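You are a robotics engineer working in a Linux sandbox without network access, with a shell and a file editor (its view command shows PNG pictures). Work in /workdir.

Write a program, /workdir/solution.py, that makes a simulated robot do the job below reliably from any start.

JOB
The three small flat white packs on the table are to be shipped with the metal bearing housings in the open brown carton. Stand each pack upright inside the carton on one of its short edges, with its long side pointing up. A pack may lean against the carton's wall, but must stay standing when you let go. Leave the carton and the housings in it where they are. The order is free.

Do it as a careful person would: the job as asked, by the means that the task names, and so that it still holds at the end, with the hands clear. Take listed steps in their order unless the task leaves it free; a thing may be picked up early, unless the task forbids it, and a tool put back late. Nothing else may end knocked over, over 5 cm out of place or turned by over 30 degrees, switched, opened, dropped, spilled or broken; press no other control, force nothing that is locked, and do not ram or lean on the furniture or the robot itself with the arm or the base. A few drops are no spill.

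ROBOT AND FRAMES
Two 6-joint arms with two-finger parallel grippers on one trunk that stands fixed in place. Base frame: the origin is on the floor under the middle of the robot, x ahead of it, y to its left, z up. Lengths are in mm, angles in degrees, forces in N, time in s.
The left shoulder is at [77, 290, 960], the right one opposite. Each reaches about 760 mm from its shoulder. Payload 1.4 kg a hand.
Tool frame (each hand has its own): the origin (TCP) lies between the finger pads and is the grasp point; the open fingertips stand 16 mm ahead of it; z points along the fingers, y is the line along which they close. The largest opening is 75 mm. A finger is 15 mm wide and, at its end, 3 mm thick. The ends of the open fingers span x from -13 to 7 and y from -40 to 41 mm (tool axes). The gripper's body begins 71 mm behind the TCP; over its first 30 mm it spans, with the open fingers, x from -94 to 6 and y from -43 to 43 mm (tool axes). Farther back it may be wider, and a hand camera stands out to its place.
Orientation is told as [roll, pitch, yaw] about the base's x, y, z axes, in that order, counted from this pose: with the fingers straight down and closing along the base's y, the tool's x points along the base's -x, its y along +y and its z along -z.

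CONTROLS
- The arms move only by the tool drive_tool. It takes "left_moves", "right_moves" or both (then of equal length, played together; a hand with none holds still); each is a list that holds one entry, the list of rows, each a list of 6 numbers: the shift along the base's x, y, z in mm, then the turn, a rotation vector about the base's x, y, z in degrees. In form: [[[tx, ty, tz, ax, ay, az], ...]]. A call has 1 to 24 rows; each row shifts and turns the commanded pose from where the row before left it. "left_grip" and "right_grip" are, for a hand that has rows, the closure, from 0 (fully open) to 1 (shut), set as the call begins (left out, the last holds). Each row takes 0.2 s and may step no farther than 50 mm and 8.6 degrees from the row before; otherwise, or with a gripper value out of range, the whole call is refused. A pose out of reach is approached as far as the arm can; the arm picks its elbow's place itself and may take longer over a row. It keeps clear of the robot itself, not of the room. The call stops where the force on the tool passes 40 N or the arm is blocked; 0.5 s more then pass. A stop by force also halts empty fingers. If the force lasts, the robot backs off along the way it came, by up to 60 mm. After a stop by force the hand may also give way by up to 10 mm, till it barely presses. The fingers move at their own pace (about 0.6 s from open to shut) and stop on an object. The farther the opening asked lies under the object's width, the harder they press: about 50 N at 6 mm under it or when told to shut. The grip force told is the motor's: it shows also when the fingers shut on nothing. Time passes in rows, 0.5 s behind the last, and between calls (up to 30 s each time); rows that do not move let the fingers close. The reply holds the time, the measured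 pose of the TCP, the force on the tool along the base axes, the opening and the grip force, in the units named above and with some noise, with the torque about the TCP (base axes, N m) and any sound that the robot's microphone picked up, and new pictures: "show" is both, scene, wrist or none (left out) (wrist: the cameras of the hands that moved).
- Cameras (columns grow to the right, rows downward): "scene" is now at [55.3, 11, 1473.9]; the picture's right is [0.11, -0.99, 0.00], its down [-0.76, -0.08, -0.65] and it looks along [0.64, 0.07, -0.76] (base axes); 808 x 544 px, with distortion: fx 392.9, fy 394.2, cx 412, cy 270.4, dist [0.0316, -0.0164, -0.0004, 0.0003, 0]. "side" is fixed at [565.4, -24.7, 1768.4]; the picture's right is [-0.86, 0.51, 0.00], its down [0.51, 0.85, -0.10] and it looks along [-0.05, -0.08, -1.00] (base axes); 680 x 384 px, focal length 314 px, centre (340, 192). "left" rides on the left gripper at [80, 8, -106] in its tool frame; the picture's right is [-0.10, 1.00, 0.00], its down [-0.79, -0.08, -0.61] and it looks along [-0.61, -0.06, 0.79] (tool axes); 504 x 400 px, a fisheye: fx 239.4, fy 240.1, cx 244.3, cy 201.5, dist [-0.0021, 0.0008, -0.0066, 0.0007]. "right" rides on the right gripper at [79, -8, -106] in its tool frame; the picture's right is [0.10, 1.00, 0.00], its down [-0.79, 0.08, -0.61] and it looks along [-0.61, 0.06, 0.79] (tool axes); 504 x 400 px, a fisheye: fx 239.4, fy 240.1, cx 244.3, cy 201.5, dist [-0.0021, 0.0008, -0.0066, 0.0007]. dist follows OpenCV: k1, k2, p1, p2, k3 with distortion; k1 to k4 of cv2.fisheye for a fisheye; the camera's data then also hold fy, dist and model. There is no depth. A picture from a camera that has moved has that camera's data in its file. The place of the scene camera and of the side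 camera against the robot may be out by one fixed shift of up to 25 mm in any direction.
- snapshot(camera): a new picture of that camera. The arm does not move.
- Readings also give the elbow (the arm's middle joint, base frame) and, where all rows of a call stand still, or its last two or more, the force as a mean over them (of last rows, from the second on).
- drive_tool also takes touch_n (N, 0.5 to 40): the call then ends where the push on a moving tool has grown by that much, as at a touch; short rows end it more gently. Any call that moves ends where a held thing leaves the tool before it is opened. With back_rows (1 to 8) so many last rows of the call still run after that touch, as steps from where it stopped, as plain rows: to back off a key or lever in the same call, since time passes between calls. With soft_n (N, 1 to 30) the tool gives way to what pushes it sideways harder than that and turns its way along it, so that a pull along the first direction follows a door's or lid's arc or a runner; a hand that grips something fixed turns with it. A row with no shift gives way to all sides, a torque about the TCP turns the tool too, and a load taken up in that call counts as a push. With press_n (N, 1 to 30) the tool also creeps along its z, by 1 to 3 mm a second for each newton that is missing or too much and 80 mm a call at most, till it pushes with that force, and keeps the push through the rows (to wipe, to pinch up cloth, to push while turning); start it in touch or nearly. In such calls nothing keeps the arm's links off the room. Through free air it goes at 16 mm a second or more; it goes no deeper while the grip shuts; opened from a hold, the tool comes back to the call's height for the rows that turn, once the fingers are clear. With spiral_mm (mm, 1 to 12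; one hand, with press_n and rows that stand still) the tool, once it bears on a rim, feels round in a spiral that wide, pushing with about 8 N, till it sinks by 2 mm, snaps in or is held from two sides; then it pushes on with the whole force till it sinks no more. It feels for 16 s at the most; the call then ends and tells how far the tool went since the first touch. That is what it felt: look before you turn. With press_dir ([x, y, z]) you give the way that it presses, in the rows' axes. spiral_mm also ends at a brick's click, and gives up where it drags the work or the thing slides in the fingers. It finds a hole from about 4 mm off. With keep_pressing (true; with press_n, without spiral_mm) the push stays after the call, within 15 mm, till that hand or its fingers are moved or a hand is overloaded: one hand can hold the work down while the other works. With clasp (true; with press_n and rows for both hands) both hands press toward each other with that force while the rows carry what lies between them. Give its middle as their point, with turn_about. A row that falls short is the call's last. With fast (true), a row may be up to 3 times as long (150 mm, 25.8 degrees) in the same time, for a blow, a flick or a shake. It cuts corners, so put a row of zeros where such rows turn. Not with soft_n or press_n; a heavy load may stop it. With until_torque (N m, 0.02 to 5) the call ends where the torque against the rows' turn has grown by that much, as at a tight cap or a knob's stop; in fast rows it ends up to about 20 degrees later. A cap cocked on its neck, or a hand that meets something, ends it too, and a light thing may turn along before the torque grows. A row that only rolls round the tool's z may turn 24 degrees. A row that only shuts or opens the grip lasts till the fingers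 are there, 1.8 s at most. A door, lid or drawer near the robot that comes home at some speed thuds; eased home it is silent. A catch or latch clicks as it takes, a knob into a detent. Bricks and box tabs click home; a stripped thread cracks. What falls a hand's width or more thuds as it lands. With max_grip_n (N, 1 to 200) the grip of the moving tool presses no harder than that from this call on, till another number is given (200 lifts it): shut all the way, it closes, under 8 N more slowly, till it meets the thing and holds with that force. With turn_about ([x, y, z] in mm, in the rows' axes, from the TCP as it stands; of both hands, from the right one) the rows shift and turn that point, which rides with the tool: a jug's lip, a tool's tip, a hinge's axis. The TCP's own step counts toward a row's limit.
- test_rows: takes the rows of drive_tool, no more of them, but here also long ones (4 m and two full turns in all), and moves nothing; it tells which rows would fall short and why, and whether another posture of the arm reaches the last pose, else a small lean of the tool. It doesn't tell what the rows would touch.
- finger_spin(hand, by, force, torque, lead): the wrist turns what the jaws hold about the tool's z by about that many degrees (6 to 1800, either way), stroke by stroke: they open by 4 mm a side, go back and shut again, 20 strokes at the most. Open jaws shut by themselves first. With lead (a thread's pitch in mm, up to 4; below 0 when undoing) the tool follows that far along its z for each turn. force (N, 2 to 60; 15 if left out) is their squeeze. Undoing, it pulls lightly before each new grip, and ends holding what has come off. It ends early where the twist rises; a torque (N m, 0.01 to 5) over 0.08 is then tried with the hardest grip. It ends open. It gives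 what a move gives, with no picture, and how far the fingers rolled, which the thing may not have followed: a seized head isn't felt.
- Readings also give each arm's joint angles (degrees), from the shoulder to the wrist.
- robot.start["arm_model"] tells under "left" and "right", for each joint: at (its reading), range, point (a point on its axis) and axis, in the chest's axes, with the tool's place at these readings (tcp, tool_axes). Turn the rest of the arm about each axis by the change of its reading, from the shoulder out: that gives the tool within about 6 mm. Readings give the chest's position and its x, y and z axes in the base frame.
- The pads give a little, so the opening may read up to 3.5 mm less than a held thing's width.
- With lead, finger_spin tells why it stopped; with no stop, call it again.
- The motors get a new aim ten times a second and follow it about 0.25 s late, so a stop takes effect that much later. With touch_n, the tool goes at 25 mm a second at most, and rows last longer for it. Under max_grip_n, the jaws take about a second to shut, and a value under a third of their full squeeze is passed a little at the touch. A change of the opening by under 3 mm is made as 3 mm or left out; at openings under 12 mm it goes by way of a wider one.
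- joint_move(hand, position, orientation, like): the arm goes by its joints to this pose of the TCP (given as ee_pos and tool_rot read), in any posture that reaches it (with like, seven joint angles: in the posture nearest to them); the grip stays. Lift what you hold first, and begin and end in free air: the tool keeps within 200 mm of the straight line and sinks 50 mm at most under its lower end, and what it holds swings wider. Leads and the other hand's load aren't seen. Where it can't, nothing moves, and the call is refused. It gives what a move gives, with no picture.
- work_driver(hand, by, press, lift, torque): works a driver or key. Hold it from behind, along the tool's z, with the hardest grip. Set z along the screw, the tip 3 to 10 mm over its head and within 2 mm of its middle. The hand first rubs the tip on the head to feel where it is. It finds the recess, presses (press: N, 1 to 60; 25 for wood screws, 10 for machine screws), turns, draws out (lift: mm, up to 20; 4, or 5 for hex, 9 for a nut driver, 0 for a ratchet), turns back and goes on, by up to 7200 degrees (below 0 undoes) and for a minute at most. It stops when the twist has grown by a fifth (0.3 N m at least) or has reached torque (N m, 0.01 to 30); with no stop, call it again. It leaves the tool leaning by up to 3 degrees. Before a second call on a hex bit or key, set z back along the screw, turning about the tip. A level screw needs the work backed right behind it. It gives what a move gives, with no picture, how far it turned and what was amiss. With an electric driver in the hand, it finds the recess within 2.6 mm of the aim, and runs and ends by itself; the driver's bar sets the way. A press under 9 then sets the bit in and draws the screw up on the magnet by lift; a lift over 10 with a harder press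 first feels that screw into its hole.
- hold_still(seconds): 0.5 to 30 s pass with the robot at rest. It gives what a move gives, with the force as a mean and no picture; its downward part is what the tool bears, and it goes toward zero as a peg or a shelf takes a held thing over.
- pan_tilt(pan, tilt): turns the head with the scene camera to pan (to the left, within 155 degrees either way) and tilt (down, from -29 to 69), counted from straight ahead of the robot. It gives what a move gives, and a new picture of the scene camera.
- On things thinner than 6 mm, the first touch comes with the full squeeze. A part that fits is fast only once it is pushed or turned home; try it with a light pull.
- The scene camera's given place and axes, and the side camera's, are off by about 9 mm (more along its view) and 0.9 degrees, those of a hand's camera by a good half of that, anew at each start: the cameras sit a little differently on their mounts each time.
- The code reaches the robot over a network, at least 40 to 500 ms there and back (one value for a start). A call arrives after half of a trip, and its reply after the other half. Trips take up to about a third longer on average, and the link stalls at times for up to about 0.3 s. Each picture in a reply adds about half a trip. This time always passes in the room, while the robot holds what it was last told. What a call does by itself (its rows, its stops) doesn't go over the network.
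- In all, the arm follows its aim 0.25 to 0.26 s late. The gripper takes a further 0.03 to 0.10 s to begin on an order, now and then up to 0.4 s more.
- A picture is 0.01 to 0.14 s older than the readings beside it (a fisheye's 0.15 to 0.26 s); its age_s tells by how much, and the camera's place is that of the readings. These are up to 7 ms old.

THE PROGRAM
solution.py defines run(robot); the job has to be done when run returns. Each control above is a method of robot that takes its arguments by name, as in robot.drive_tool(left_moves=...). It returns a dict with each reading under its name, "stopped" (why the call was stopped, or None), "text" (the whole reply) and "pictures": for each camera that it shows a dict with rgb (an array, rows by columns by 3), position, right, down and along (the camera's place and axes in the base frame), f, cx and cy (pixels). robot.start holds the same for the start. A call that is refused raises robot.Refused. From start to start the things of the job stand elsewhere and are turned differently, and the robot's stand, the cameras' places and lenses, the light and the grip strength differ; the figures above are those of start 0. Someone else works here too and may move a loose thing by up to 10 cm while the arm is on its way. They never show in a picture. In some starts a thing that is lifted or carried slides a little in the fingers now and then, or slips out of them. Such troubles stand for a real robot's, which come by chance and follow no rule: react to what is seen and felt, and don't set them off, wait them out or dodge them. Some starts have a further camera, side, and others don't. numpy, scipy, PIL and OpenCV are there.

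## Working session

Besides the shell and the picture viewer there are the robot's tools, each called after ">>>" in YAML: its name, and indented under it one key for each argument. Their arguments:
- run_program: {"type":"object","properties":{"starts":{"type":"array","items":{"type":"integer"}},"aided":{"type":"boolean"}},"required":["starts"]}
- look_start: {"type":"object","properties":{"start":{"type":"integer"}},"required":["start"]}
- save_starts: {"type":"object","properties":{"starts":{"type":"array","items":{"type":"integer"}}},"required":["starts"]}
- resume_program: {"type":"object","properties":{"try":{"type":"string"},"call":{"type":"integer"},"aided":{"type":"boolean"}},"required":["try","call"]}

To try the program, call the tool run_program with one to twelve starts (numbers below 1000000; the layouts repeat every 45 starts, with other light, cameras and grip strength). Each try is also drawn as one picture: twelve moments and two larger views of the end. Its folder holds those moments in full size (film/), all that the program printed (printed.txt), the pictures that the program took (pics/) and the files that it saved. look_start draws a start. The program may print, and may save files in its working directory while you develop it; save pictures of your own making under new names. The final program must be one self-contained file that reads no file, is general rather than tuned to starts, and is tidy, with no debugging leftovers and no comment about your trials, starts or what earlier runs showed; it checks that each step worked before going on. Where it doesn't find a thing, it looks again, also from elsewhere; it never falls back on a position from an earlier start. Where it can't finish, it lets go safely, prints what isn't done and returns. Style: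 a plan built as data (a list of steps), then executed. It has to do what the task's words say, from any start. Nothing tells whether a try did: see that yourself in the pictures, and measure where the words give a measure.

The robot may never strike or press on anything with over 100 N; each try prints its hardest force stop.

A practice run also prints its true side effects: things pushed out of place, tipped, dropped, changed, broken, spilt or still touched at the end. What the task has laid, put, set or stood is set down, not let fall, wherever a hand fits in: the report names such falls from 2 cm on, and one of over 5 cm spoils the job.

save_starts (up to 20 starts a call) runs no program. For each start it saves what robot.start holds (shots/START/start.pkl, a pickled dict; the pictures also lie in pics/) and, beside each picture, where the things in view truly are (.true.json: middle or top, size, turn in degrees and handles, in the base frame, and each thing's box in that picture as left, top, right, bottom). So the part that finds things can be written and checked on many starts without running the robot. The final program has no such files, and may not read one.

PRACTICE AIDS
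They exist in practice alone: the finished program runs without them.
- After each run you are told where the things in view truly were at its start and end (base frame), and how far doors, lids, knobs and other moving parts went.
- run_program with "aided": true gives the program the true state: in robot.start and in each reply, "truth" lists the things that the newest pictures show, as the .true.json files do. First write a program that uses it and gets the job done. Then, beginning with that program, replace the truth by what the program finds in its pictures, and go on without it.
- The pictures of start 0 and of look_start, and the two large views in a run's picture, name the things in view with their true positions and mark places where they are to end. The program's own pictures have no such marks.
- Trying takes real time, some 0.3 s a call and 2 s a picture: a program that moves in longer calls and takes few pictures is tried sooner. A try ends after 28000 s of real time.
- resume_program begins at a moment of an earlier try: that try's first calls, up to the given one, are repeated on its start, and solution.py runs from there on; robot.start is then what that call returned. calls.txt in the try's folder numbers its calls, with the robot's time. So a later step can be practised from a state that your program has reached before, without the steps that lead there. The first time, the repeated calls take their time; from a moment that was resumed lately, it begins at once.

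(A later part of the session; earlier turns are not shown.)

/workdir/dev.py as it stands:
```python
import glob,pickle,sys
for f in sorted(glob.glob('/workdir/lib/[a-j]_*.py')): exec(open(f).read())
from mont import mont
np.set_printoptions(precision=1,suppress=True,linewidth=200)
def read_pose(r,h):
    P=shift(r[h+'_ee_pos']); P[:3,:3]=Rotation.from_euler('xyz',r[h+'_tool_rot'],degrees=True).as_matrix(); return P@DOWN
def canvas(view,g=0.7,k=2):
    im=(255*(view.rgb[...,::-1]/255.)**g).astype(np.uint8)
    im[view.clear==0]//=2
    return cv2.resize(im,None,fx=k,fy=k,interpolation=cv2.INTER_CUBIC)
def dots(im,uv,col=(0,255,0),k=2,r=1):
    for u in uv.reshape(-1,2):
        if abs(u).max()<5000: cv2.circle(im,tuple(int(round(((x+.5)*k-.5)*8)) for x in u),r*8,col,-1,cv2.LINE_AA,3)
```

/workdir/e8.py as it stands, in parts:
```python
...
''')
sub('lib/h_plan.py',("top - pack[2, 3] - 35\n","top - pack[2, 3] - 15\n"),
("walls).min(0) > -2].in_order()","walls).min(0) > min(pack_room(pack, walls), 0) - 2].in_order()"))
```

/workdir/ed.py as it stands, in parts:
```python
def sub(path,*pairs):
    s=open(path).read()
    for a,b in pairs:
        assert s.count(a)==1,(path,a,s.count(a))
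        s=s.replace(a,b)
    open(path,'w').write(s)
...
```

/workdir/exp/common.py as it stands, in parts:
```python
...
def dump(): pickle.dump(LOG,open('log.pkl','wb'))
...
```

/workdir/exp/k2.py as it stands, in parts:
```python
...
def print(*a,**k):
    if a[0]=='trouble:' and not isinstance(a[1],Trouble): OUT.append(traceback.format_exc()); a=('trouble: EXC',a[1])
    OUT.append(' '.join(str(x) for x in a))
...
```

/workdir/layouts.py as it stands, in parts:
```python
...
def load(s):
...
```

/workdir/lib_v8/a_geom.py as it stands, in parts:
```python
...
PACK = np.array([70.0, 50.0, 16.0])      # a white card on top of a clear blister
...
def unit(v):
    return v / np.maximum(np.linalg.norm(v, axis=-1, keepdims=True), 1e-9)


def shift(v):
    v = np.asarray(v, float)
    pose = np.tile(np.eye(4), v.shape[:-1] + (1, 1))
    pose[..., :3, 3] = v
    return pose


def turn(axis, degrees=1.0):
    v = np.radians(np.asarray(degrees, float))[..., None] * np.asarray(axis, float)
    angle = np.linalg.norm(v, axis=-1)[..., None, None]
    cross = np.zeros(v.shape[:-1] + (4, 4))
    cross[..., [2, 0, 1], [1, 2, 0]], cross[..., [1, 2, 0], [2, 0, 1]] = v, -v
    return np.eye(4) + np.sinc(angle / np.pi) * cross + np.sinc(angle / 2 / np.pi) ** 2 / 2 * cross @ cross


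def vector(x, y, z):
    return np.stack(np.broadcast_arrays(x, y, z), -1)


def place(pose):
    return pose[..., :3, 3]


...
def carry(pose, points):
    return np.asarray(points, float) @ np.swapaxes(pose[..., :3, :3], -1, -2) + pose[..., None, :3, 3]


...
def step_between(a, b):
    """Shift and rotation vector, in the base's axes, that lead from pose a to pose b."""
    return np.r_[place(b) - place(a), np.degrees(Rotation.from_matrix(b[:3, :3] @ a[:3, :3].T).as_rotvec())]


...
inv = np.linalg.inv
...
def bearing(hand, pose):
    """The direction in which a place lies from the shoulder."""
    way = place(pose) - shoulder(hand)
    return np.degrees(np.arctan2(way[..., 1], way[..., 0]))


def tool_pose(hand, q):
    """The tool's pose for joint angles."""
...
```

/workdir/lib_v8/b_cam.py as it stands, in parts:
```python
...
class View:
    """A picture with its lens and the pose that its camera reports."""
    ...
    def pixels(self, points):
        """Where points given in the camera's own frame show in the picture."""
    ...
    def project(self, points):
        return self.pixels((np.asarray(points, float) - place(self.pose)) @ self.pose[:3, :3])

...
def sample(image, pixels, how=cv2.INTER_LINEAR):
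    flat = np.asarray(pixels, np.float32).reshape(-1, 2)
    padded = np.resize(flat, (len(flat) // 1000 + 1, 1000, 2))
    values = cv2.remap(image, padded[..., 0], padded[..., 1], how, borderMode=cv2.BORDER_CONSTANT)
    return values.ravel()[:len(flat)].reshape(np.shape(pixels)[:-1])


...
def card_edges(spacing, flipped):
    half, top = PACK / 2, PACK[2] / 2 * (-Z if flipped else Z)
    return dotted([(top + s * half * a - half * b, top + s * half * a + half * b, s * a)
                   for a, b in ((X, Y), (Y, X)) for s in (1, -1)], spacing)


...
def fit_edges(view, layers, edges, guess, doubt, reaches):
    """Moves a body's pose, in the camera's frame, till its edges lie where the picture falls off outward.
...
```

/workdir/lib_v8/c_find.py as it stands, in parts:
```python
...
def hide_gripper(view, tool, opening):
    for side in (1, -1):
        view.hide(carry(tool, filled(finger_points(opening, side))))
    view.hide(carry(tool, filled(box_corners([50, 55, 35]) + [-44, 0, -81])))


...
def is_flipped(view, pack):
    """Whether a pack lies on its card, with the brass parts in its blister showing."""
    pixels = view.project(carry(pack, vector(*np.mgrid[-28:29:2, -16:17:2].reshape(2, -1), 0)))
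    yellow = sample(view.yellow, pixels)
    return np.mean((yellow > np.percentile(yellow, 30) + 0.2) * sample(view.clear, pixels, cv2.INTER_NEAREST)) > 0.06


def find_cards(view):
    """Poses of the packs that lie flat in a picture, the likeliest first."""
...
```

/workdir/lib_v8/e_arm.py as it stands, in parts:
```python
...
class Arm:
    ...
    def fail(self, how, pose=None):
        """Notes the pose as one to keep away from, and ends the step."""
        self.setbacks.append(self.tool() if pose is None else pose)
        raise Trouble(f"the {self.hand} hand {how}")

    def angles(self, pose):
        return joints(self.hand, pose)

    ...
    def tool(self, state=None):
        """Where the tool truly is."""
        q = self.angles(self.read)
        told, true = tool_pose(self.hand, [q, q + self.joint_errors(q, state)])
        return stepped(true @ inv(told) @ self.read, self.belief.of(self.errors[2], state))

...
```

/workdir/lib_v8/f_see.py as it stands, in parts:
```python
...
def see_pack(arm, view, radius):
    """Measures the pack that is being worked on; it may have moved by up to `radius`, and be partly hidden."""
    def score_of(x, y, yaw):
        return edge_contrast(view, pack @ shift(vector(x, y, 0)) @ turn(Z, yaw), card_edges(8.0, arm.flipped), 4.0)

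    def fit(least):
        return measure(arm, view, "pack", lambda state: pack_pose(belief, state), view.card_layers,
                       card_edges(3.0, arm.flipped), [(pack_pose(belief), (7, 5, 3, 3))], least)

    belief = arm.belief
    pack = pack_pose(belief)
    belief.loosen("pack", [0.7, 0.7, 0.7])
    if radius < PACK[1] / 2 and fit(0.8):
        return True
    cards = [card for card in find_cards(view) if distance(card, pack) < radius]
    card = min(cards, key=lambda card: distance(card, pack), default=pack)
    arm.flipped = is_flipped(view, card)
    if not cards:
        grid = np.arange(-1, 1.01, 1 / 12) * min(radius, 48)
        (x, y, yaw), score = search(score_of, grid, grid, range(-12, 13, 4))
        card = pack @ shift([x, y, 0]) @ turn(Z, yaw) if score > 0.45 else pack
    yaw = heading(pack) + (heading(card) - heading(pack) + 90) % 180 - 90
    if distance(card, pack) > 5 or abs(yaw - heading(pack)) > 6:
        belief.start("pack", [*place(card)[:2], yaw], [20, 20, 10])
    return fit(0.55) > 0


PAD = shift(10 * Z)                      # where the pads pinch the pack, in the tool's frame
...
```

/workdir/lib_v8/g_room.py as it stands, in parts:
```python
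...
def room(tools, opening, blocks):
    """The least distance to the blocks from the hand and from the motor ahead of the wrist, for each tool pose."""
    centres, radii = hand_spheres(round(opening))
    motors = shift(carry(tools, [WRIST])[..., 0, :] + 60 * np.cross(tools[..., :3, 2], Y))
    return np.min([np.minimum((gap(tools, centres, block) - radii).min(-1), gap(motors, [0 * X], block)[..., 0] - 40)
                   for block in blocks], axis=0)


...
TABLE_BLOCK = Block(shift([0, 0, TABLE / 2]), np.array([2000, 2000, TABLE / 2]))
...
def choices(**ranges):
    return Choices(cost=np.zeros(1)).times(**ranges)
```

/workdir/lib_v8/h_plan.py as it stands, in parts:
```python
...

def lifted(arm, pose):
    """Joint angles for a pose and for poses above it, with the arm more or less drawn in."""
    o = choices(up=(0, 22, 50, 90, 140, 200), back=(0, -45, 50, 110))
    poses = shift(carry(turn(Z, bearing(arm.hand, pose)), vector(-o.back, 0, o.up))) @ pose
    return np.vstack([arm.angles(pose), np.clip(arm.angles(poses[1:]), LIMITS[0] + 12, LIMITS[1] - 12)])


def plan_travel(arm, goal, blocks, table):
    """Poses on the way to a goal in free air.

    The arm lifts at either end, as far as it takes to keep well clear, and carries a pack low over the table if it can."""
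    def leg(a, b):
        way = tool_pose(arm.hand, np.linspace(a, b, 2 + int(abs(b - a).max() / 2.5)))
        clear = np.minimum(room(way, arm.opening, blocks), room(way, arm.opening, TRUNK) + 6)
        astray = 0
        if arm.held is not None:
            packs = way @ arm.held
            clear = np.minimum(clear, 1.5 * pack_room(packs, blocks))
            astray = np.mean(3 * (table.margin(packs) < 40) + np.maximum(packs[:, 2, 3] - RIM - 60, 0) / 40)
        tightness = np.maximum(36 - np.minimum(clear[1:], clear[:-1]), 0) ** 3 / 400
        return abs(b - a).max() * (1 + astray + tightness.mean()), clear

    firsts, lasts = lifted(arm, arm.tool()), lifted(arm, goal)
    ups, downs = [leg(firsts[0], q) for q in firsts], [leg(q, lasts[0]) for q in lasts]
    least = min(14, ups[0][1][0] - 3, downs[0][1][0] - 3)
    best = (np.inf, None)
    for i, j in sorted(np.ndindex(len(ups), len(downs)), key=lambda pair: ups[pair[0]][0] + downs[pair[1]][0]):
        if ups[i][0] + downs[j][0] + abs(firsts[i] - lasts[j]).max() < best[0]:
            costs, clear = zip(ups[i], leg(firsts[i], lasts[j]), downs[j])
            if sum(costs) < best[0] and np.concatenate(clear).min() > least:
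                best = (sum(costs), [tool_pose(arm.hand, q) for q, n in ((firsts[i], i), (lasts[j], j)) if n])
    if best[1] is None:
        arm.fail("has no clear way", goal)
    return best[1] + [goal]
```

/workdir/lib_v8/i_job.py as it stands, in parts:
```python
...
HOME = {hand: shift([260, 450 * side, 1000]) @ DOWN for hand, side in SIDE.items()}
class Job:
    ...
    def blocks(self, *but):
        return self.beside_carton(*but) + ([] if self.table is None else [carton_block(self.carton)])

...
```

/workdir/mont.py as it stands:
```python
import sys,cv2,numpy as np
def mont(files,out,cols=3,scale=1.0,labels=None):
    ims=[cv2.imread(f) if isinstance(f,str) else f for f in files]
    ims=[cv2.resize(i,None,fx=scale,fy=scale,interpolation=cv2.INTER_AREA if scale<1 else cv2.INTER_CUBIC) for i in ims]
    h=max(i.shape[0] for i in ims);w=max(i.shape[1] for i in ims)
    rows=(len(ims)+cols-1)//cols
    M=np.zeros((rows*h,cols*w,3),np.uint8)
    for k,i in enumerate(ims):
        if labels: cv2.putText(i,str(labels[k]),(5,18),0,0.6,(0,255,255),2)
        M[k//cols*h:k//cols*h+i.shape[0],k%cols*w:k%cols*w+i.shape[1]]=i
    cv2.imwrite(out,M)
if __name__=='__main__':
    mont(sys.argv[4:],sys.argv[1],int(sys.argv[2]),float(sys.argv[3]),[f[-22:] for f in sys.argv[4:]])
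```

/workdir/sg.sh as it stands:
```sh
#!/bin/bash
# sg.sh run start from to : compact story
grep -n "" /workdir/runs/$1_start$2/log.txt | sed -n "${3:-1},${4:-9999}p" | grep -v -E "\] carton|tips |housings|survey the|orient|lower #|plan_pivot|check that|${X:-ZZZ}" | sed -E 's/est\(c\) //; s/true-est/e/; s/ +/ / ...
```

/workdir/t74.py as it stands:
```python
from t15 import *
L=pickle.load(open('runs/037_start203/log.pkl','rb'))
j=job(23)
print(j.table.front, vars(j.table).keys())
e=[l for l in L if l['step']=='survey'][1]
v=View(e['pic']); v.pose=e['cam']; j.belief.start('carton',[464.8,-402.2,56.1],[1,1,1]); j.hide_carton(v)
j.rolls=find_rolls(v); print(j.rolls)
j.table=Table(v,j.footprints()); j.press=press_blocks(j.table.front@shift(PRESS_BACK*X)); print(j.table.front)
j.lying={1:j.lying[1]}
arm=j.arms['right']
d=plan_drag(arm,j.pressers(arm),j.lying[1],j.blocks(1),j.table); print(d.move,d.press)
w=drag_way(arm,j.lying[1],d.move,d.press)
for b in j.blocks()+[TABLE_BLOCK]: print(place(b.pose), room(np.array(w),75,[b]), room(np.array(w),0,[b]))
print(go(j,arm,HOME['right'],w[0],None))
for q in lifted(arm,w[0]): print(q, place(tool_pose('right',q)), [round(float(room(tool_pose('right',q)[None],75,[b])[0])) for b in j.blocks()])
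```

```bash
cd /workdir && python - <<'E'
from ed import *
sub('lib/h_plan.py',
('''def lifted(arm, pose):
    """Joint angles for a pose and for poses above it, with the arm more or less drawn in."""
    o = choices(up=(0, 22, 50, 90, 140, 200), back=(0, -45, 50, 110))
    poses = shift(carry(turn(Z, bearing(arm.hand, pose)), vector(-o.back, 0, o.up))) @ pose
''','''def lifted(arm, pose, asides):
    """Joint angles for a pose and for poses above it, with the arm more or less drawn in and swung aside."""
    o = choices(aside=asides, up=(0, 22, 50, 90, 140, 200), back=(0, -45, 50, 110))
    poses = shift(carry(turn(Z, bearing(arm.hand, pose)), vector(-o.back, o.aside, o.up))) @ pose
'''),
('''    firsts, lasts = lifted(arm, arm.tool()), lifted(arm, goal)
    ups, downs = [leg(firsts[0], q) for q in firsts], [leg(q, lasts[0]) for q in lasts]
    least = min(14, ups[0][1][0] - 3, downs[0][1][0] - 3)
    best = (np.inf, None)
    for i, j in sorted(np.ndindex(len(ups), len(downs)), key=lambda pair: ups[pair[0]][0] + downs[pair[1]][0]):
        if ups[i][0] + downs[j][0] + abs(firsts[i] - lasts[j]).max() < best[0]:
            costs, clear = zip(ups[i], leg(firsts[i], lasts[j]), downs[j])
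            if sum(costs) < best[0] and np.concatenate(clear).min() > least:
                best = (sum(costs), [tool_pose(arm.hand, q) for q, n in ((firsts[i], i), (lasts[j], j)) if n])
    if best[1] is None:
        arm.fail("has no clear way", goal)
    return best[1] + [goal]
''','''    for asides in ((0,), (0, -60, 60, -140, 140)):
        firsts, lasts = lifted(arm, arm.tool(), asides), lifted(arm, goal, asides)
        ups, downs = [leg(firsts[0], q) for q in firsts], [leg(q, lasts[0]) for q in lasts]
        least = min(14, ups[0][1] - 3, downs[0][1] - 3)
        pairs = itertools.product(*([i for i, (_, clear) in enumerate(legs) if clear > least] for legs in (ups, downs)))
        best, way = np.inf, None
        for ends, i, j in sorted((ups[i][0] + downs[j][0], i, j) for i, j in pairs)[:1500]:
            if ends + abs(firsts[i] - lasts[j]).max() < best:
                cost, clear = leg(firsts[i], lasts[j])
                if ends + cost < best and clear > least:
                    best, way = ends + cost, [tool_pose(arm.hand, q) for q, n in ((firsts[i], i), (lasts[j], j)) if n]
        if way is not None:
            return way + [goal]
    arm.fail("has no clear way", goal)
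'''),
("        return abs(b - a).max() * (1 + astray + tightness.mean()), clear\n","        return abs(b - a).max() * (1 + astray + tightness.mean()), clear.min()\n"))
E
sed -i '$d' t74.py; cat >> t74.py <<'E'
t=time.time(); arm.read=HOME['right']; arm.opening=75
W=plan_travel(arm,w[0],j.blocks()+[TABLE_BLOCK],j.table); print(time.time()-t)
q=[arm.angles(p) for p in [HOME['right']]+W]
for a,b in zip(q,q[1:]):
    way=tool_pose('right',np.linspace(a,b,20)); print(place(way[-1]),[round(float(room(way,75,[b]).min())) for b in j.blocks()])
E
OMP_NUM_THREADS=1 python t74.py | tail -6
```

```text
[  0.   0. 375.] [ 25. -20. -20. -20. -20. -20.  25.] [58.3 13.3 13.3 13.3 13.3 13.3 58.3]
..
1.2583742141723633
[ 272.7 -377.   997.6] [409, 438, 154, 64, 189, 138]
[ 581.3 -177.8  908.9] [193, 93, 128, 38, 163, 51]
[ 686.4 -321.5  818.9] [9, 43, 38, 47, 62, 12]
```

```bash
cd /workdir && W=150 ./sg.sh 037 166 18 200 | head -90
```

```text
18: [9] pack 1 [571 -224 172] [-159 -117 8 ] e [4 -2 0 ] tilt 0
19: [10] pack 1 [572 -225 172] [-159 -119 8 ] e [4 -0 0 ] tilt 0
20: [11] pack 1 [571 -226 172] [-159 -119 8 ] e [5 -1 0] tilt 0
21:#46 turn pack upright right -34
25:#63 stand pack in carton right cost=23 wall=0 along=-12 tip=-12 lean=18
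36: standing 0.80 0 [-97 -12 38] e [-3 7 0 ] tilt 90
38: standing 0.98 [0 -4 -0] [-97 -12 38] e [-3 7 0 ] tilt 90
39:#92 draw pack nearer right 1
40: plan_drag cost=11 move=[-121 -70 0 ] arm=left press=(cost=3 aside=0 tilt=25 roll=-105 spot=0.0)
41: [18] pack 1 [673 191 6] [151 184 8 ] e [-4 2 0 ] tilt 0
42: [19] pack 1 [556 128 6] [19 192 8 ] e [0 -1 0 ] tilt 0
43:#108 grip pack right 1
44: [20] pack 1 [556 128 6] [19 192 8 ] e [0 -1 0 ] tilt 0
45: [21] pack 1 [556 128 6] [19 192 8 ] e [0 -1 0 ] tilt 0
46: [22] pack 1 [555 127 6] [18 192 8 ] e [1 -1 0 ] tilt 0
47:#126 turn pack upright right -1
51:#139 stand pack in carton right cost=21 wall=1 along=6 tip=-24 lean=-2
62: standing 0.96 [1 7 3] [-6 -57 38] e [-0 -3 0 ] tilt 90
63:#166 draw pack nearer right 2
64: plan_drag cost=17 move=[-300 0 0] arm=left press=(cost=8 aside=-15 tilt=49 roll=-90 spot=0.0)
65: [28] pack 1 [764 181 89 ] [225 128 8 ] e [-5 4 0 ] tilt 0
66: [29] pack 1 [467 190 88] [-21 291 8 ] e [-1 -3 0 ] tilt 0
67:#184 grip pack right 2
68: [30] pack 1 [470 185 89 ] [-21 286 8] e [-1 1 0 ] tilt 0
69: [31] pack 1 [468 187 89 ] [-22 288 8 ] e [-0 -0 0 ] tilt 0
70: [32] pack 0 F [468 187 89 ] [-22 288 8 ] e [-0 -0 0 ] tilt 0
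71:trouble: right hand does not see pack where it was
81:#200 grip pack right 0
82: [38] pack 0 [301 -63 86] [-300 158 8 ] e [199 -164 30 ] tilt 90
83:trouble: right hand does not see pack where it was
95: stray 6 n2 tilt 4 up 88 [-26 285 11] e [3 2 -3] tilt 0
99: stray 6 n4 tilt 2 up 90 [-21 281 9] e [-1 6 -1] tilt 0
100:#219 grip pack right 0
101: [49] pack 1 [469 185 88] [-27 283 8 ] e [4 4 0 ] tilt 0
102: [50] pack 0 F [469 185 88] [-27 283 8 ] e [4 4 0 ] tilt 0
103:trouble: right hand does not see pack where it was
115: stray 7 n2 tilt 4 up 88 [-22 282 12] e [-0 5 -4] tilt 0
119: stray 7 n4 tilt 2 up 88 [-22 280 10] e [-0 7 -2] tilt 0
120:#246 draw pack nearer right 0
121: plan_drag cost=10 move=[-56 56 0 ] arm=right press=(cost=3 aside=0 tilt=31 roll=-90 spot=0.0)
122: [61] pack 1 [466 189 89] [-27 287 8 ] e [4 0 0 ] tilt 0
123: [62] pack 1 [412 241 89] [-46 359 8 ] e [6 -2 0 ] tilt 0
124:#262 grip pack right 0
125: [63] pack 1 [417 236 89] [-44 353 8 ] e [4 4 0 ] tilt 0
126: [64] pack 1 [417 236 89] [-45 353 8 ] e [5 4 0 ] tilt 0
127: [65] pack 0 F [417 236 89] [-45 353 8 ] e [5 4 0 ] tilt 0
128:trouble: right hand does not see pack where it was
140: stray 6 n2 tilt 6 up 86 [-41 353 11] e [1 3 -3] tilt 0
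144: stray 6 n4 tilt 7 up 84 [-40 353 11] e [1 4 -3] tilt 0
145:#287 grip pack right 0
146: [76] pack 1 [414 237 89] [-45 355 8 ] e [5 1 0 ] tilt 0
147: [77] pack 0 F [414 237 89] [-45 355 8 ] e [5 1 0 ] tilt 0
148:trouble: right hand does not see pack where it was
160: stray 6 n2 tilt 6 up 89 [-41 351 10] e [1 6 -2] tilt 0
164: stray 6 n4 tilt 3 up 89 [-41 351 11] e [1 5 -3] tilt 0
165:#313 draw pack nearer right 0
166: plan_drag cost=11 move=[0 -140 0] arm=right press=(cost=3 aside=0 tilt=28 roll=-105 spot=0.0)
167: [88] pack 1 [413 239 89] [-45 357 8 ] e [5 -0 0 ] tilt 0
168: [89] pack 1 [420 102 88] [-111 237 8 ] e [5 0 0 ] tilt 0
169:#331 grip pack right 0
170: [90] pack 1 [424 98 88] [-109 232 8 ] e [3 4 0 ] tilt 0
171: [91] pack 1 [422 99 88] [-110 233 8 ] e [4 3 0 ] tilt 0
172: [92] pack 0 F [422 99 88] [-110 233 8 ] e [4 3 0 ] tilt 0
173:trouble: right hand does not see pack where it was
176:#342 grip pack right 0
177: [94] pack 1 [421 99 89 ] [-111 233 8 ] e [5 3 0 ] tilt 0
178: [95] pack 1 [422 99 88] [-110 233 8 ] e [4 3 0 ] tilt 0
179: [96] pack 1 [421 99 88] [-111 234 8 ] e [5 2 0 ] tilt 0
180: [97] pack 1 [421 100 88] [-111 234 8 ] e [5 2 0 ] tilt 0
181:#360 turn pack upright right -9
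184: pivot #372 n3 off [-10 -5 -1] F [-2 -2 -2] w 49.6
186:#378 stand pack in carton right cost=6 wall=3 along=0 tip=24 lean=6
197: standing 1.00 [3 -2 6] [-0 57 38] e [-0 -1 0 ] tilt 90
200: standing 0.89 [0 -5 1] [-97 -4 38 ] e [-3 -0 0 ] tilt 90
```

```bash
cd /workdir && cat lib/c_find.py | sed -n 1,125p
```

```text
# ----------------------------------------------------------------------------- finding the things


def finger_points(opening, side):
    """Corners of one finger in the tool's frame."""
    corners = [(7, 0, 16), (7, 3, 16), (-8, 0, 16), (-8, 3, 16), (7, 0, -64), (7, 25, -47), (7, 25, -64),
               (-62, 0, -36), (-93, 0, -47), (-93, 25, -47), (-93, 25, -64), (-93, 0, -64)]
    return (np.array(corners, float) + opening / 2 * Y) * [1, side, 1]


def filled(points, steps=5):
    """The points with further ones between them, so that a lens bends their hull."""
    share = np.linspace(0, 1, steps)[:, None, None, None]
    return (points[:, None] * share + points[None] * (1 - share)).reshape(-1, 3)


def box_corners(half):
    return np.array(list(itertools.product((-1, 1), repeat=3))) * half


def hide_gripper(view, tool, opening):
    for side in (1, -1):
        view.hide(carry(tool, filled(finger_points(opening, side))))
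    view.hide(carry(tool, filled(box_corners([50, 55, 35]) + [-44, 0, -81])))


def carton_middle(carton):
    return carton @ shift(CARTON[2] / 2 * Z)


def carton_outline(view, carton, spacing):
    return box_outline(CARTON / 2, place(inv(carton_middle(carton)) @ view.pose), spacing)


def search_carton(view, near, radius, yaws, step=7.0):
    """The pose within `radius` of `near` at which the carton's outline fits the picture best."""
    grid = np.arange(-radius, radius + 1, step)
    moves = np.array([(x, y, 0) for x in grid for y in grid if math.hypot(x, y) <= radius])
    best = (-np.inf, None)
    for yaw in yaws:
        guess = on_table(*near[:2], yaw)
        points, _, outward = carton_outline(view, guess, 14.0)
        at = carry(carton_middle(guess), points)[None] + moves[:, None]
        across = step * outward @ guess[:3, :3].T
        inside, outside = view.project(at - across), view.project(at + across)
        usable = sample(view.clear, inside, cv2.INTER_NEAREST) * sample(view.clear, outside, cv2.INTER_NEAREST)
        contrast = np.clip(sample(view.brown, inside) - sample(view.brown, outside), -20, 20)
        score = (contrast * usable).sum(1) / np.maximum(usable.sum(1), 0.6 * len(points))
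        if score.max() > best[0]:
            best = (score.max(), shift(moves[score.argmax()]) @ guess)
    return best


def find_fingertip(view, behind, tool, opening, side):
    """A fingertip's place in the tool's frame and the pixel at which it shows, or None.

    `behind` is the same view with the fingers out of the way."""
    wedge = (np.array([(7, 0, 16), (7, 2.5, 16), (-8, 0, 16), (-30, 0, -6), (7, 10, -12)]) + opening / 2 * Y)
    wedge[:, 1] *= side
    at = view.project(carry(tool, wedge))
    size, search = 23, 24
    column, row = np.round(at[0]).astype(int) - [size // 2, size // 3]
    shape = np.zeros((8 * size, 8 * size), np.float32)
    cv2.fillConvexPoly(shape, cv2.convexHull(np.round((at - [column, row] + 0.5) * 8).astype(np.int32)), 1.0)
    shape = cv2.GaussianBlur(cv2.resize(shape, (size, size), interpolation=cv2.INTER_AREA), (0, 0), 1.0)
    window = np.s_[row - search:row + search + size, column - search:column + search + size]
    cover = np.clip(3.0 * (behind.white[window] - view.white[window]) / (behind.white[window] + 15), 0, 1)
    match = cv2.resize(cv2.matchTemplate(cover, shape, cv2.TM_CCOEFF_NORMED), None, fx=5, fy=5,
                       interpolation=cv2.INTER_CUBIC)
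    _, quality, _, best = cv2.minMaxLoc(match)
    return (wedge[0], at[0] + (np.array(best) - 2) / 5 - search) if quality > 0.75 else None


def is_flipped(view, pack):
    """Whether a pack lies on its card, with the brass parts in its blister showing."""
    pixels = view.project(carry(pack, vector(*np.mgrid[-28:29:2, -16:17:2].reshape(2, -1), 0)))
    yellow = sample(view.yellow, pixels)
    return np.mean((yellow > np.percentile(yellow, 30) + 0.2) * sample(view.clear, pixels, cv2.INTER_NEAREST)) > 0.06


def find_cards(view):
    """Poses of the packs that lie flat in a picture, the likeliest first."""
    found = []
    for level in range(235, 55, -12):
        bright = ((view.white > level) & (view.clear > 0)).astype(np.uint8)
        for contour in cv2.findContours(bright, cv2.RETR_LIST, cv2.CHAIN_APPROX_NONE)[0]:
            if not 80 < cv2.contourArea(contour) < 40000 or view.rays(contour[::8, 0])[:, 2].max() > -0.15:
                continue
            rim = view.on_level(contour[:, 0], TABLE + PACK[2])[:, :2].astype(np.float32)
            middle, sides, yaw = cv2.minAreaRect(rim)
            error = max(*abs(np.sort(sides) / PACK[1::-1] - 1), 1 - cv2.contourArea(rim) / max(np.prod(sides), 1))
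            if error < 0.24:
                found.append((error, on_table(*middle, yaw + 90 * (sides[0] < sides[1]), PACK[2] / 2)))
    cards = []
    for _, card in sorted(found, key=lambda f: f[0]):
        beneath = put(card, np.eye(4), shift(view.on_level(view.project(place(card) + PACK / 2 * Z), TABLE) + PACK / 2 * Z))
        card = beneath if is_flipped(view, beneath) else card
        if all(distance(card, other) > 35 for other in cards):
            cards.append(card)
    return cards


def blobs(mask, least):
    """The outlines of a mask's patches, the largest first."""
    mask = cv2.morphologyEx(mask.astype(np.uint8), cv2.MORPH_CLOSE, np.ones((5, 5), np.uint8))
    contours = cv2.findContours(mask, cv2.RETR_EXTERNAL, cv2.CHAIN_APPROX_NONE)[0]
    return [c[:, 0] for c in sorted(contours, key=cv2.contourArea, reverse=True) if cv2.contourArea(c) > least]


def within_reach(point):
    return point[0] > 120 and math.hypot(*point[:2]) < 950


def find_carton(view):
    """The carton's pose, from the brown patch that its outline fits best, or None."""
    red, green, blue = np.moveaxis(cv2.GaussianBlur(view.rgb, (0, 0), 1.2), -1, 0)
    brown = (red > 1.15 * green + 2) & (green > 1.2 * blue + 1) & (red < 3 * green)
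    middles = [view.on_level(cv2.minAreaRect(blob)[0], TABLE + CARTON[2] / 2) for blob in blobs(brown, 200)]
    found = [search_carton(view, middle, 84, np.arange(0, 180, 6)) for middle in middles[:4] if within_reach(middle)]
    score, carton = max(found, key=lambda f: f[0], default=(0, None))
    return carton if score > 5 else None


def find_rolls(view):
```

```bash
cd /workdir && cat > t75.py <<'E'
from dev import *
L=pickle.load(open('runs/037_start166/log.pkl','rb'))
ims=[]
for i in (31,32,50,65,77,92):
    e=L[i]; v=View(e['pic']); v.pose=e['cam']; hide_gripper(v,e['tool'],e['opening'])
    im=canvas(v,g=1.0); ed=card_edges(3.0,False)
    dots(im,v.project(carry(e['pack'],ed[0])))
    c=(v.project(place(e['pack']))*2).astype(int)
    f=fit_edges(v,v.card_layers,ed,inv(v.pose)@e['pack'],np.diag(np.square([2,2,2,.5,.5,.8])),(7,5,3,3)); print(i,f.share,step_between(inv(v.pose)@e['pack'],f.pose),len(find_cards(v)),is_flipped(v,e['pack']))
    dots(im,v.pixels(carry(f.pose,ed[0])),(0,0,255))
    ims.append(im[max(c[1]-170,0):c[1]+170,c[0]-200:c[0]+200])
cv2.imwrite('v/a.png',np.vstack([np.hstack(ims[:3]),np.hstack(ims[3:])]))
E
python t75.py
```

```text
31 0.9487179487179487 [ 0.1 -0.1  0.5 -0.   0.  -0.1] 0 False
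32 0.6282051282051282 [ 0.5 -0.1 -0.1  0.  -0.   0.1] 0 True
50 0.7948717948717948 [ 2.2  1.6  1.8 -0.   0.1 -0.2] 0 True
65 0.6666666666666666 [ 2.8  1.5  0.6  0.2 -0.   0.1] 0 True
77 0.7948717948717948 [-0.2 -0.6 -0.5 -0.2 -0.   0.1] 0 True
92 0.6282051282051282 [ 0.2  0.8  0.8  0.1 -0.  -0. ] 0 True
```

View /workdir/v/a.png

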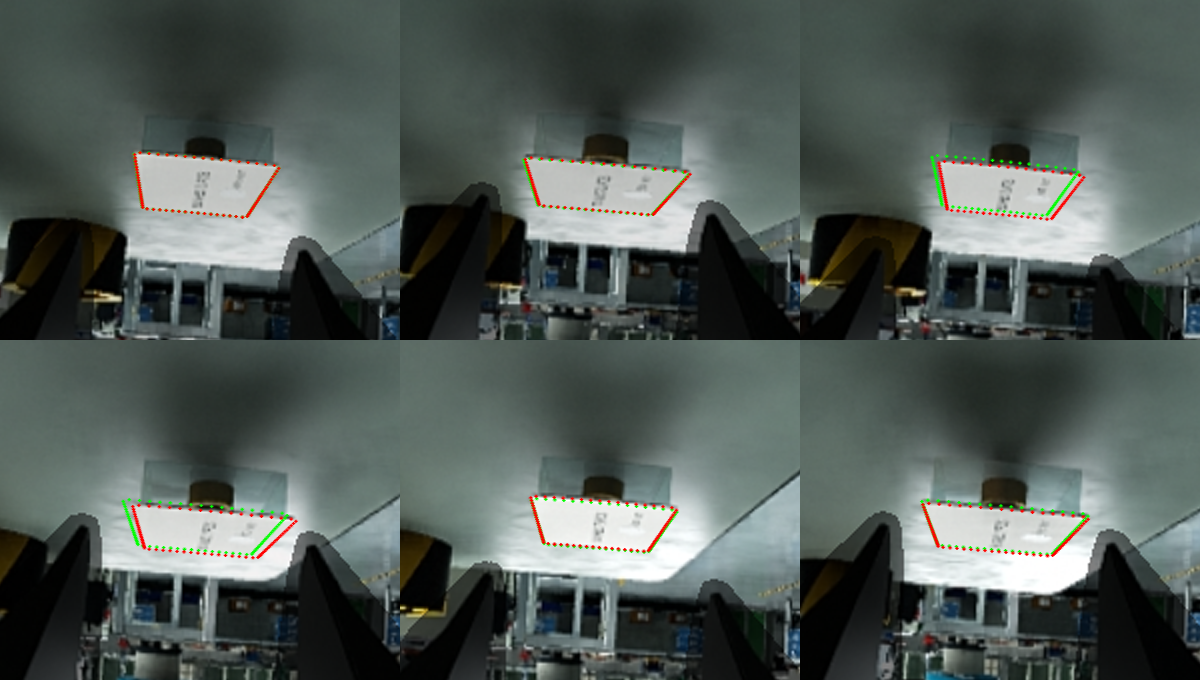

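```bash
cd /workdir && cat > t76.py <<'E'
from dev import *
import os
rows=[]
for f in sorted(glob.glob('runs/0[23]*/log.pkl')):
    if int(f[5:8])<26: continue
    try: L=pickle.load(open(f,'rb'))
    except Exception as ex: print(f,ex); continue
    for i,e in enumerate(L):
        if 'pack' not in e or 'tool' not in e or not e.get('truth'): continue
        ps=[t for t in e['truth'] if t['name']=='blister pack']
        if not ps: continue
        t=min(ps,key=lambda t:np.linalg.norm(np.array(t['centre'])-place(e['pack'])))
        if np.linalg.norm(np.array(t['centre'])-place(e['pack']))>20: continue
        v=View(e['pic']); v.pose=e['cam']; hide_gripper(v,e['tool'],e['opening'])
        r=[]
        for z in (0,4,7):
            pixels = v.project(carry(e['pack'], vector(*np.mgrid[-28:29:2, -16:17:2].reshape(2, -1), z)))
            yellow = sample(v.yellow, pixels)
            r.append(np.mean((yellow > np.percentile(yellow, 30) + 0.2) * sample(v.clear, pixels, cv2.INTER_NEAREST)))
        d=place(v.pose)-place(e['pack'])
        rows.append((f[5:-8],i,t['tilt'],np.degrees(np.arcsin(unit(d)[2])),np.linalg.norm(d),*r))
pickle.dump(rows,open('v/flip.pkl','wb'))
print(len(rows),collections.Counter(r[2] for r in rows))
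for r in rows:
    if max(r[5:])>0.02 or r[2]>5: print(r[0],r[1],r[2],*[f'{x:.0f}' for x in r[3:5]],*[f'{x:.2f}' for x in r[5:]])
E
OMP_NUM_THREADS=1 python t76.py > v/flip.txt; wc -l v/flip.txt; head -1 v/flip.txt; python - <<'E'
import pickle,numpy as np
R=pickle.load(open('/workdir/v/flip.pkl','rb'))
A=np.array([r[2:] for r in R],float)
for name,m in (('flat',A[:,0]<5),('other',A[:,0]>=5)):
    for lo,hi in ((0,20),(20,26),(26,32),(32,45),(45,90)):
        k=m&(A[:,1]>=lo)&(A[:,1]<hi)
        if k.any(): print(name,lo,hi,k.sum(),*[np.percentile(A[k,c],[0,50,90,100]).round(2) for c in (3,4,5)])
E
```

```text
128 v/flip.txt
566 Counter({0: 553, 180: 13})
flat 0 20 118 [0.   0.06 0.11 0.17] [0.   0.01 0.03 0.07] [0. 0. 0. 0.]
flat 20 26 127 [0.   0.   0.04 0.07] [0.   0.   0.   0.01] [0. 0. 0. 0.]
flat 26 32 114 [0.   0.   0.   0.01] [0. 0. 0. 0.] [0. 0. 0. 0.]
flat 32 45 90 [0. 0. 0. 0.] [0. 0. 0. 0.] [0. 0. 0. 0.]
flat 45 90 104 [0.   0.   0.   0.04] [0.   0.   0.   0.03] [0.   0.   0.   0.02]
other 0 20 4 [0.1  0.16 0.2  0.2 ] [0.05 0.13 0.18 0.19] [0.01 0.08 0.14 0.16]
other 20 26 3 [0.05 0.15 0.18 0.18] [0.14 0.14 0.15 0.16] [0.09 0.15 0.19 0.2 ]
other 26 32 5 [0.13 0.25 0.26 0.27] [0.12 0.23 0.25 0.25] [0.12 0.24 0.25 0.25]
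other 45 90 1 [0.15 0.15 0.15 0.15] [0.17 0.17 0.17 0.17] [0.17 0.17 0.17 0.17]
```

```bash
cd /workdir && python - <<'E'
from ed import *
sub('lib/c_find.py',("vector(*np.mgrid[-28:29:2, -16:17:2].reshape(2, -1), 0)))\n    yellow","vector(*np.mgrid[-28:29:2, -16:17:2].reshape(2, -1), 7)))\n    yellow"),("cv2.INTER_NEAREST)) > 0.06","cv2.INTER_NEAREST)) > 0.05"))
sub('lib/f_see.py',('''    if radius < PACK[1] / 2 and fit(0.8):
        return True
''','''    followed = radius < PACK[1] / 2
    if followed and fit(0.8):
        return True
'''),("    arm.flipped = is_flipped(view, card)\n","    arm.flipped = arm.flipped if followed else is_flipped(view, card)\n"),
("    return fit(0.55) > 0\n","    return fit(0.45 if followed else 0.55) > 0\n"))
E
grep -n -E "trouble|^#.*(turn|stand|lay|grip)|swing" runs/037_start151/log.txt | sed -E 's/est\(c\) //; s/ +/ /g; s/\[ /[/g; s/the //g; s/\.0( |$)/\1/g; s/carton ([0-9.]+) [^]]*\]/c\1/' | cut -c1-170 | head -90
```

```text
17:#26 t48.3 grip pack with right hand right 2
21:#39 t79.8 turn pack upright right -9
23: [11] c0.84 swing 53.5 pinch [-17.2 0. 3.9] [-124.6 1. 173.6] true-est [3.3 -1.8 -2.6] tilt 24 (was 54; )
24:trouble: pack does not hang in fingers as it should
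26: [13] c0.95 swing -15 pinch [-32.7 0. 3.5] [-75.8 1.5 216.4] true-est [-6.2 -1. 6.6] tilt 66
27: [14] c0.00 swing -15 pinch [-32.7 0. 3.5] [-80.2 95.5 270.5] true-est [-6.8 -5.6 5.5] tilt 75
28: [15] c0.91 swing -15 pinch [-32.7 0. 3.5] [-154.4 -56. 194.6] true-est [-3.7 -1.9 8.4] tilt 101
29:#66 t122.4 lay pack down for right hand right right 3
31:#73 t145.5 grip pack with right hand right 3
35:#83 t158.8 turn pack upright right -25
37: [19] c0.88 swing 45.9 pinch [-18.8 0. 3.4] [-121.7 0.2 176.2] true-est [2.4 -1.4 -2.2] tilt 15 (was 46; )
40: [20] c0.87 swing -26 pinch [-28.7 0. 3.5] [-140.5 -2.7 155.7] true-est [-1.1 -1.6 5.3] tilt 84 (was -29; 0.86)
41:#97 t179 stand pack in carton right cost=8.3 wall=0 along=-12 tip=0 lean=14 rest=11 drop=0 arch=10 slope=0 inward=14 hand=right
42: [21] c0.85 swing -25 pinch [-28.7 0. 3.5] [-86.2 -10.8 159.1] true-est [-1.7 -0.7 6.9] tilt 90 (was -26; 0.79)
45: [22] c0.81 swing -25 pinch [-28.7 0. 3.5] [-93.4 -11.1 88.2] true-est [-0.7 -1. 5.8] tilt 95
50:#116 t205.6 check that pack stands cost=8.3 wall=0 along=-12 tip=0 lean=14 rest=11 drop=0 arch=10 slope=0 inward=14 hand=right out=4 found=1 checked=0
57:#132 t239.3 grip pack with right hand right 1
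61:trouble: right hand does not see pack where it was
77:#159 t287.6 grip pack with right hand right 1
81:#175 t323.2 turn pack upright right -9
83: [42] c0.87 swing 50.2 pinch [-20.8 0. 2.1] [-120.2 5.7 172.8] true-est [2.2 -1. -0.8] tilt 27 (was 50; )
84: [43] c0.91 swing -21 pinch [-26.7 0. 3.5] [-146.1 1.3 157.5] true-est [2.5 -1. 2.5] tilt 95 (was -13; 0.85)
85:#188 t343.6 stand pack in carton right cost=3.5 wall=1 along=6 tip=-18 lean=6 rest=3 drop=0 arch=0 slope=1 inward=28 hand=right
86: [44] c0.97 swing -20 pinch [-23.3 0. 3. ] [-56.2 -18.2 160.8] true-est [-0.4 -0.6 0.2] tilt 108 (was -21; 0.91)
89: [45] c0.96 swing -20 pinch [-23.3 0. 3. ] [-34. -46.1 84.3] true-est [-0.4 -0.4 0.7] tilt 108
94:#211 t378.4 check that pack stands cost=3.5 wall=1 along=6 tip=-18 lean=6 rest=3 drop=0 arch=0 slope=1 inward=28 hand=right out=4 found=1 checked=0
101:#230 t418.6 grip pack with right hand right 0
105:#246 t446.7 turn pack upright right -5
107: [52] c0.88 swing 54 pinch [-17.3 0. 6.4] [-130.2 3.5 169.2] true-est [2.6 -0.7 -2.2] tilt 16 (was 54; )
109:trouble: pack does not hang in fingers as it should
111: [54] c0.87 swing -47 pinch [-38.7 0. 3. ] [-54.2 -69.4 213.1] true-est [3.3 13.4 7.9] tilt 66
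112: [55] c0.72 swing -47 pinch [-38.7 0. 3. ] [-95.2 100.4 263.6] true-est [9.2 -10.8 5.4] tilt 73
113:#266 t479.8 lay pack down for right hand right right 3
115:#274 t501.1 grip pack with right hand right 3
119:#284 t514.3 turn pack upright right -7
121: [59] c0.85 swing 46 pinch [-18.5 0. 2.9] [-124.5 -21.7 172.1] true-est [1.2 -1.2 -3.1] tilt 33 (was 46; )
122:trouble: pack does not hang in fingers as it should
124: [61] c0.96 swing -11 pinch [-32.7 -1. 3.5] [-74.6 1.1 215.2] true-est [-7.9 -2.6 6.8] tilt 66
125: [62] c0.00 swing -11 pinch [-32.7 -1. 3.5] [-76. 90.9 270. ] true-est [-10.3 -2.2 4. ] tilt 75
126: [63] c0.90 swing -11 pinch [-32.7 -1. 3.5] [-59.7 -97. 295.5] true-est [-8.4 1.9 6.5] tilt 75
127:#309 t553.4 lay pack down for right hand right right 3
129:#316 t573.1 grip pack with right hand right 3
133:#326 t586.5 turn pack upright right -7
135: [67] c0.90 swing 45.3 pinch [-15.2 0. 4.4] [-129.4 -19.7 170.3] true-est [1.5 -1.1 -3.3] tilt 34 (was 45; )
137:trouble: pack does not hang in fingers as it should
139: [69] c0.96 swing -5 pinch [-40.7 -2. 3. ] [-67.1 4. 204.3] true-est [-15.2 -4.5 11.7] tilt 61
140: [70] c0.72 swing -5 pinch [-40.7 -2. 3. ] [-70.3 94.5 263.6] true-est [-17.4 -3.4 9.4] tilt 71
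141:#342 t610.8 lay pack down for right hand right right 3
143:#349 t630.3 grip pack with right hand right 3
147:#360 t644.6 turn pack upright right -7
149: [74] c0.93 swing 45.8 pinch [-16.5 0. 3.6] [-125.2 -18.9 171.2] true-est [0.6 -0.6 -3.2] tilt 34 (was 46; )
151:trouble: pack does not hang in fingers as it should
153: [76] c0.95 swing -5 pinch [-40.7 -2. 3. ] [-65.9 2.2 204.5] true-est [-14.6 -4.2 12.5] tilt 60
154: [77] c0.00 swing -5 pinch [-40.7 -2. 3. ] [-68.2 93.5 262.2] true-est [-17.9 -3.9 8.8] tilt 71
155: [78] c0.86 swing -5 pinch [-40.7 -2. 3. ] [-51.5 -95.3 289.9] true-est [-15.7 0. 11.1] tilt 71
156:#381 t679.2 lay pack down for right hand right right 3
158:#388 t699 grip pack with right hand right 3
162:#401 t715.7 turn pack upright right -7
164: [82] c0.88 swing 46.3 pinch [-20.1 0. 1.9] [-122.9 -19.1 174.4] true-est [2.4 -0.3 -3.4] tilt 33 (was 46; )
165:trouble: pack does not hang in fingers as it should
167: [84] c0.99 swing -14 pinch [-32. 0. 3.5] [-74.4 -2.1 207. ] true-est [-5.3 -1.1 6. ] tilt 70
168: [85] c0.00 swing -14 pinch [-32. 0. 3.5] [-78.1 91.9 270.2] true-est [-6.2 -3.7 3.8] tilt 78
169: [86] c0.85 swing -14 pinch [-32. 0. 3.5] [-116.9 -26.9 257.7] true-est [-4.6 -1.5 5.3] tilt 103
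170:#418 t741.9 lay pack down for right hand right right 3
172:#424 t760.9 grip pack with right hand right 3
176:#438 t778.8 turn pack upright right -7
178: [90] c0.90 swing 45.8 pinch [-18.2 0. 3.5] [-122.1 -20.2 174. ] true-est [1.2 -1.1 -2. ] tilt 33 (was 46; )
179: [91] c0.91 swing -18 pinch [-29.3 0. 3.5] [-141.7 -23.9 153. ] true-est [0.5 -1. 6. ] tilt 91 (was -11; 0.75)
180:#449 t795.7 stand pack in carton right cost=3.5 wall=3 along=-12 tip=18 lean=4 rest=3 drop=0 arch=0 slope=0.5 inward=28 hand=right
181: [92] c0.88 swing -15 pinch [-25.3 0. 3. ] [-42.6 15.1 168.3] true-est [-1.6 2.3 2.7] tilt 104 (was -18; 0.94)
184: [93] c0.98 swing -15 pinch [-25.3 0. 3. ] [-27.8 48.3 94.8] true-est [-1.5 2.5 3.2] tilt 105
189:#473 t831.7 check that pack stands cost=3.5 wall=3 along=-12 tip=18 lean=4 rest=3 drop=0 arch=0 slope=0.5 inward=28 hand=right out=4 found=1 checked=0
192:#477 t839 check that pack stands cost=8.3 wall=0 along=-12 tip=0 lean=14 rest=11 drop=0 arch=10 slope=0 inward=14 hand=right out=4.7 found=1 checked=1
195:#480 t842.5 check that pack stands cost=3.5 wall=1 along=10 tip=-18 lean=6 rest=3 drop=0 arch=0 slope=1 inward=28 hand=right out=5.3 found=1 checked=1
```

```bash
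cd /workdir && sed -n '22,25p;38,39p;82p;106,110p;120,123p;134,138p;148,152p;163,166p;177p' runs/037_start151/log.txt | cut -c1-150; cat > t77.py <<'E'
from dev import *
L=pickle.load(open('runs/037_start151/log.pkl','rb'))
ims=[]
for i in (11,12,20,52,53,59,60,67,68,74,75,91):
    e=L[i]; v=View(e['pic']); v.pose=e['cam']
    im=canvas(v,g=0.7,k=1)
    ps=[t for t in e['truth'] if t['name']=='blister pack']
    t=min(ps,key=lambda t:np.linalg.norm(np.array(t['centre'])-place(e['tool'])))
    print(i,place(inv(e['tool'])@shift(t['centre'])),np.linalg.norm(place(inv(e['tool']@PAD)@shift(t['centre']))).round(1),t['tilt'],e['opening'])
    ims.append(cv2.resize(im[130:370,120:400],None,fx=1.15,fy=1.15))
cv2.imwrite('v/a.png',np.vstack([np.hstack(ims[i:i+4]) for i in (0,4,8)]))
E
python t77.py
```

```text
   plan_pivot cost=4.8 wall=0.0 along=0.0 tip=0.0 tilt=8.0 extra=0.0
  [11] carton 0.84  [630.5 -95.7  12.6] swing 53.5 pinch [-17.2   0.    3.9] est(c) [-124.6    1.   173.6] true-est [ 3.3 -1.8 -2.6] tilt 24 (was 54; 
trouble: the pack does not hang in the fingers as it should
#56 t102.1 survey the table
    pivot #91 n3 off [-7.4 -0.9 -0.4] F [ 6.3  1.5 -0.5] w 49.8
    pivot #95 n3 off [-5.4 -2.5 -1.5] F [-2.9 -0.8 -2.5] w 49.8
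   plan_pivot cost=1.2 wall=0.0 along=0.0 tip=0.0 tilt=0.0 extra=0.0
   plan_pivot cost=6.2 wall=0.0 along=0.0 tip=0.0 tilt=8.0 extra=12.0
  [52] carton 0.88  [ 631.8 -100.1   11.7] swing 54.0 pinch [-17.3   0.    6.4] est(c) [-130.2    3.5  169.2] true-est [ 2.6 -0.7 -2.2] tilt 16 (was 5
    pivot #257 n3 off [-11.2  -3.9  -2.1] F [-1.9  0.3 -1.7] w 49.8
trouble: the pack does not hang in the fingers as it should
#260 t468.3 survey the table
   plan_pivot cost=0.8 wall=0.0 along=-24.0 tip=0.0 tilt=0.0 extra=0.0
  [59] carton 0.85  [ 630.6 -101.6   11.9] swing 46.0 pinch [-18.5   0.    2.9] est(c) [-124.5  -21.7  172.1] true-est [ 1.2 -1.2 -3.1] tilt 33 (was 4
trouble: the pack does not hang in the fingers as it should
#300 t535.9 survey the table
   plan_pivot cost=0.7 wall=0.0 along=-24.0 tip=0.0 tilt=0.0 extra=0.0
  [67] carton 0.90  [ 629.9 -100.4   12. ] swing 45.3 pinch [-15.2   0.    4.4] est(c) [-129.4  -19.7  170.3] true-est [ 1.5 -1.1 -3.3] tilt 34 (was 4
    pivot #334 n3 off [-9.6 -1.3 -3.1] F [5.1 1.3 0. ] w 49.8
trouble: the pack does not hang in the fingers as it should
#337 t602.9 survey the table
   plan_pivot cost=0.8 wall=0.0 along=-24.0 tip=0.0 tilt=0.0 extra=0.0
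  [74] carton 0.93  [ 630.  -100.7   11.6] swing 45.8 pinch [-16.5   0.    3.6] est(c) [-125.2  -18.9  171.2] true-est [ 0.6 -0.6 -3.2] tilt 34 (was 4
    pivot #368 n3 off [-6.9  0.1  0.1] F [ 1.8 -0.2 -0.1] w 49.8
trouble: the pack does not hang in the fingers as it should
#371 t661.0 survey the table
   plan_pivot cost=0.8 wall=0.0 along=-24.0 tip=0.0 tilt=0.0 extra=0.0
  [82] carton 0.88  [ 630.3 -101.5   12. ] swing 46.3 pinch [-20.1   0.    1.9] est(c) [-122.9  -19.1  174.4] true-est [ 2.4 -0.3 -3.4] tilt 33 (was 4
trouble: the pack does not hang in the fingers as it should
#411 t731.0 survey the table
   plan_pivot cost=0.9 wall=0.0 along=-24.0 tip=0.0 tilt=0.0 extra=0.0
11 [-22.5   1.5  28.5] 29.2 24 50.2
12 [ 3.6  1.3 33.5] 23.8 89 49.4
20 [ 5.6  2.7 33.7] 24.5 84 49.8
52 [-19.5   4.9  31.1] 29.1 16 49.4
53 [ 6.   3.2 37.2] 28.0 78 49.8
59 [-22.7   6.2  30.3] 31.1 33 49.8
60 [-0.5  4.7 34. ] 24.4 90 49.8
67 [-19.7   5.   29.6] 28.3 34 49.8
68 [-0.4  5.9 32.5] 23.3 85 49.8
74 [-20.5   5.1  29.5] 28.8 34 49.8
75 [-0.1  4.5 34.7] 25.1 84 49.8
91 [ 0.3  6.3 33.1] 24.0 91 49.8
```

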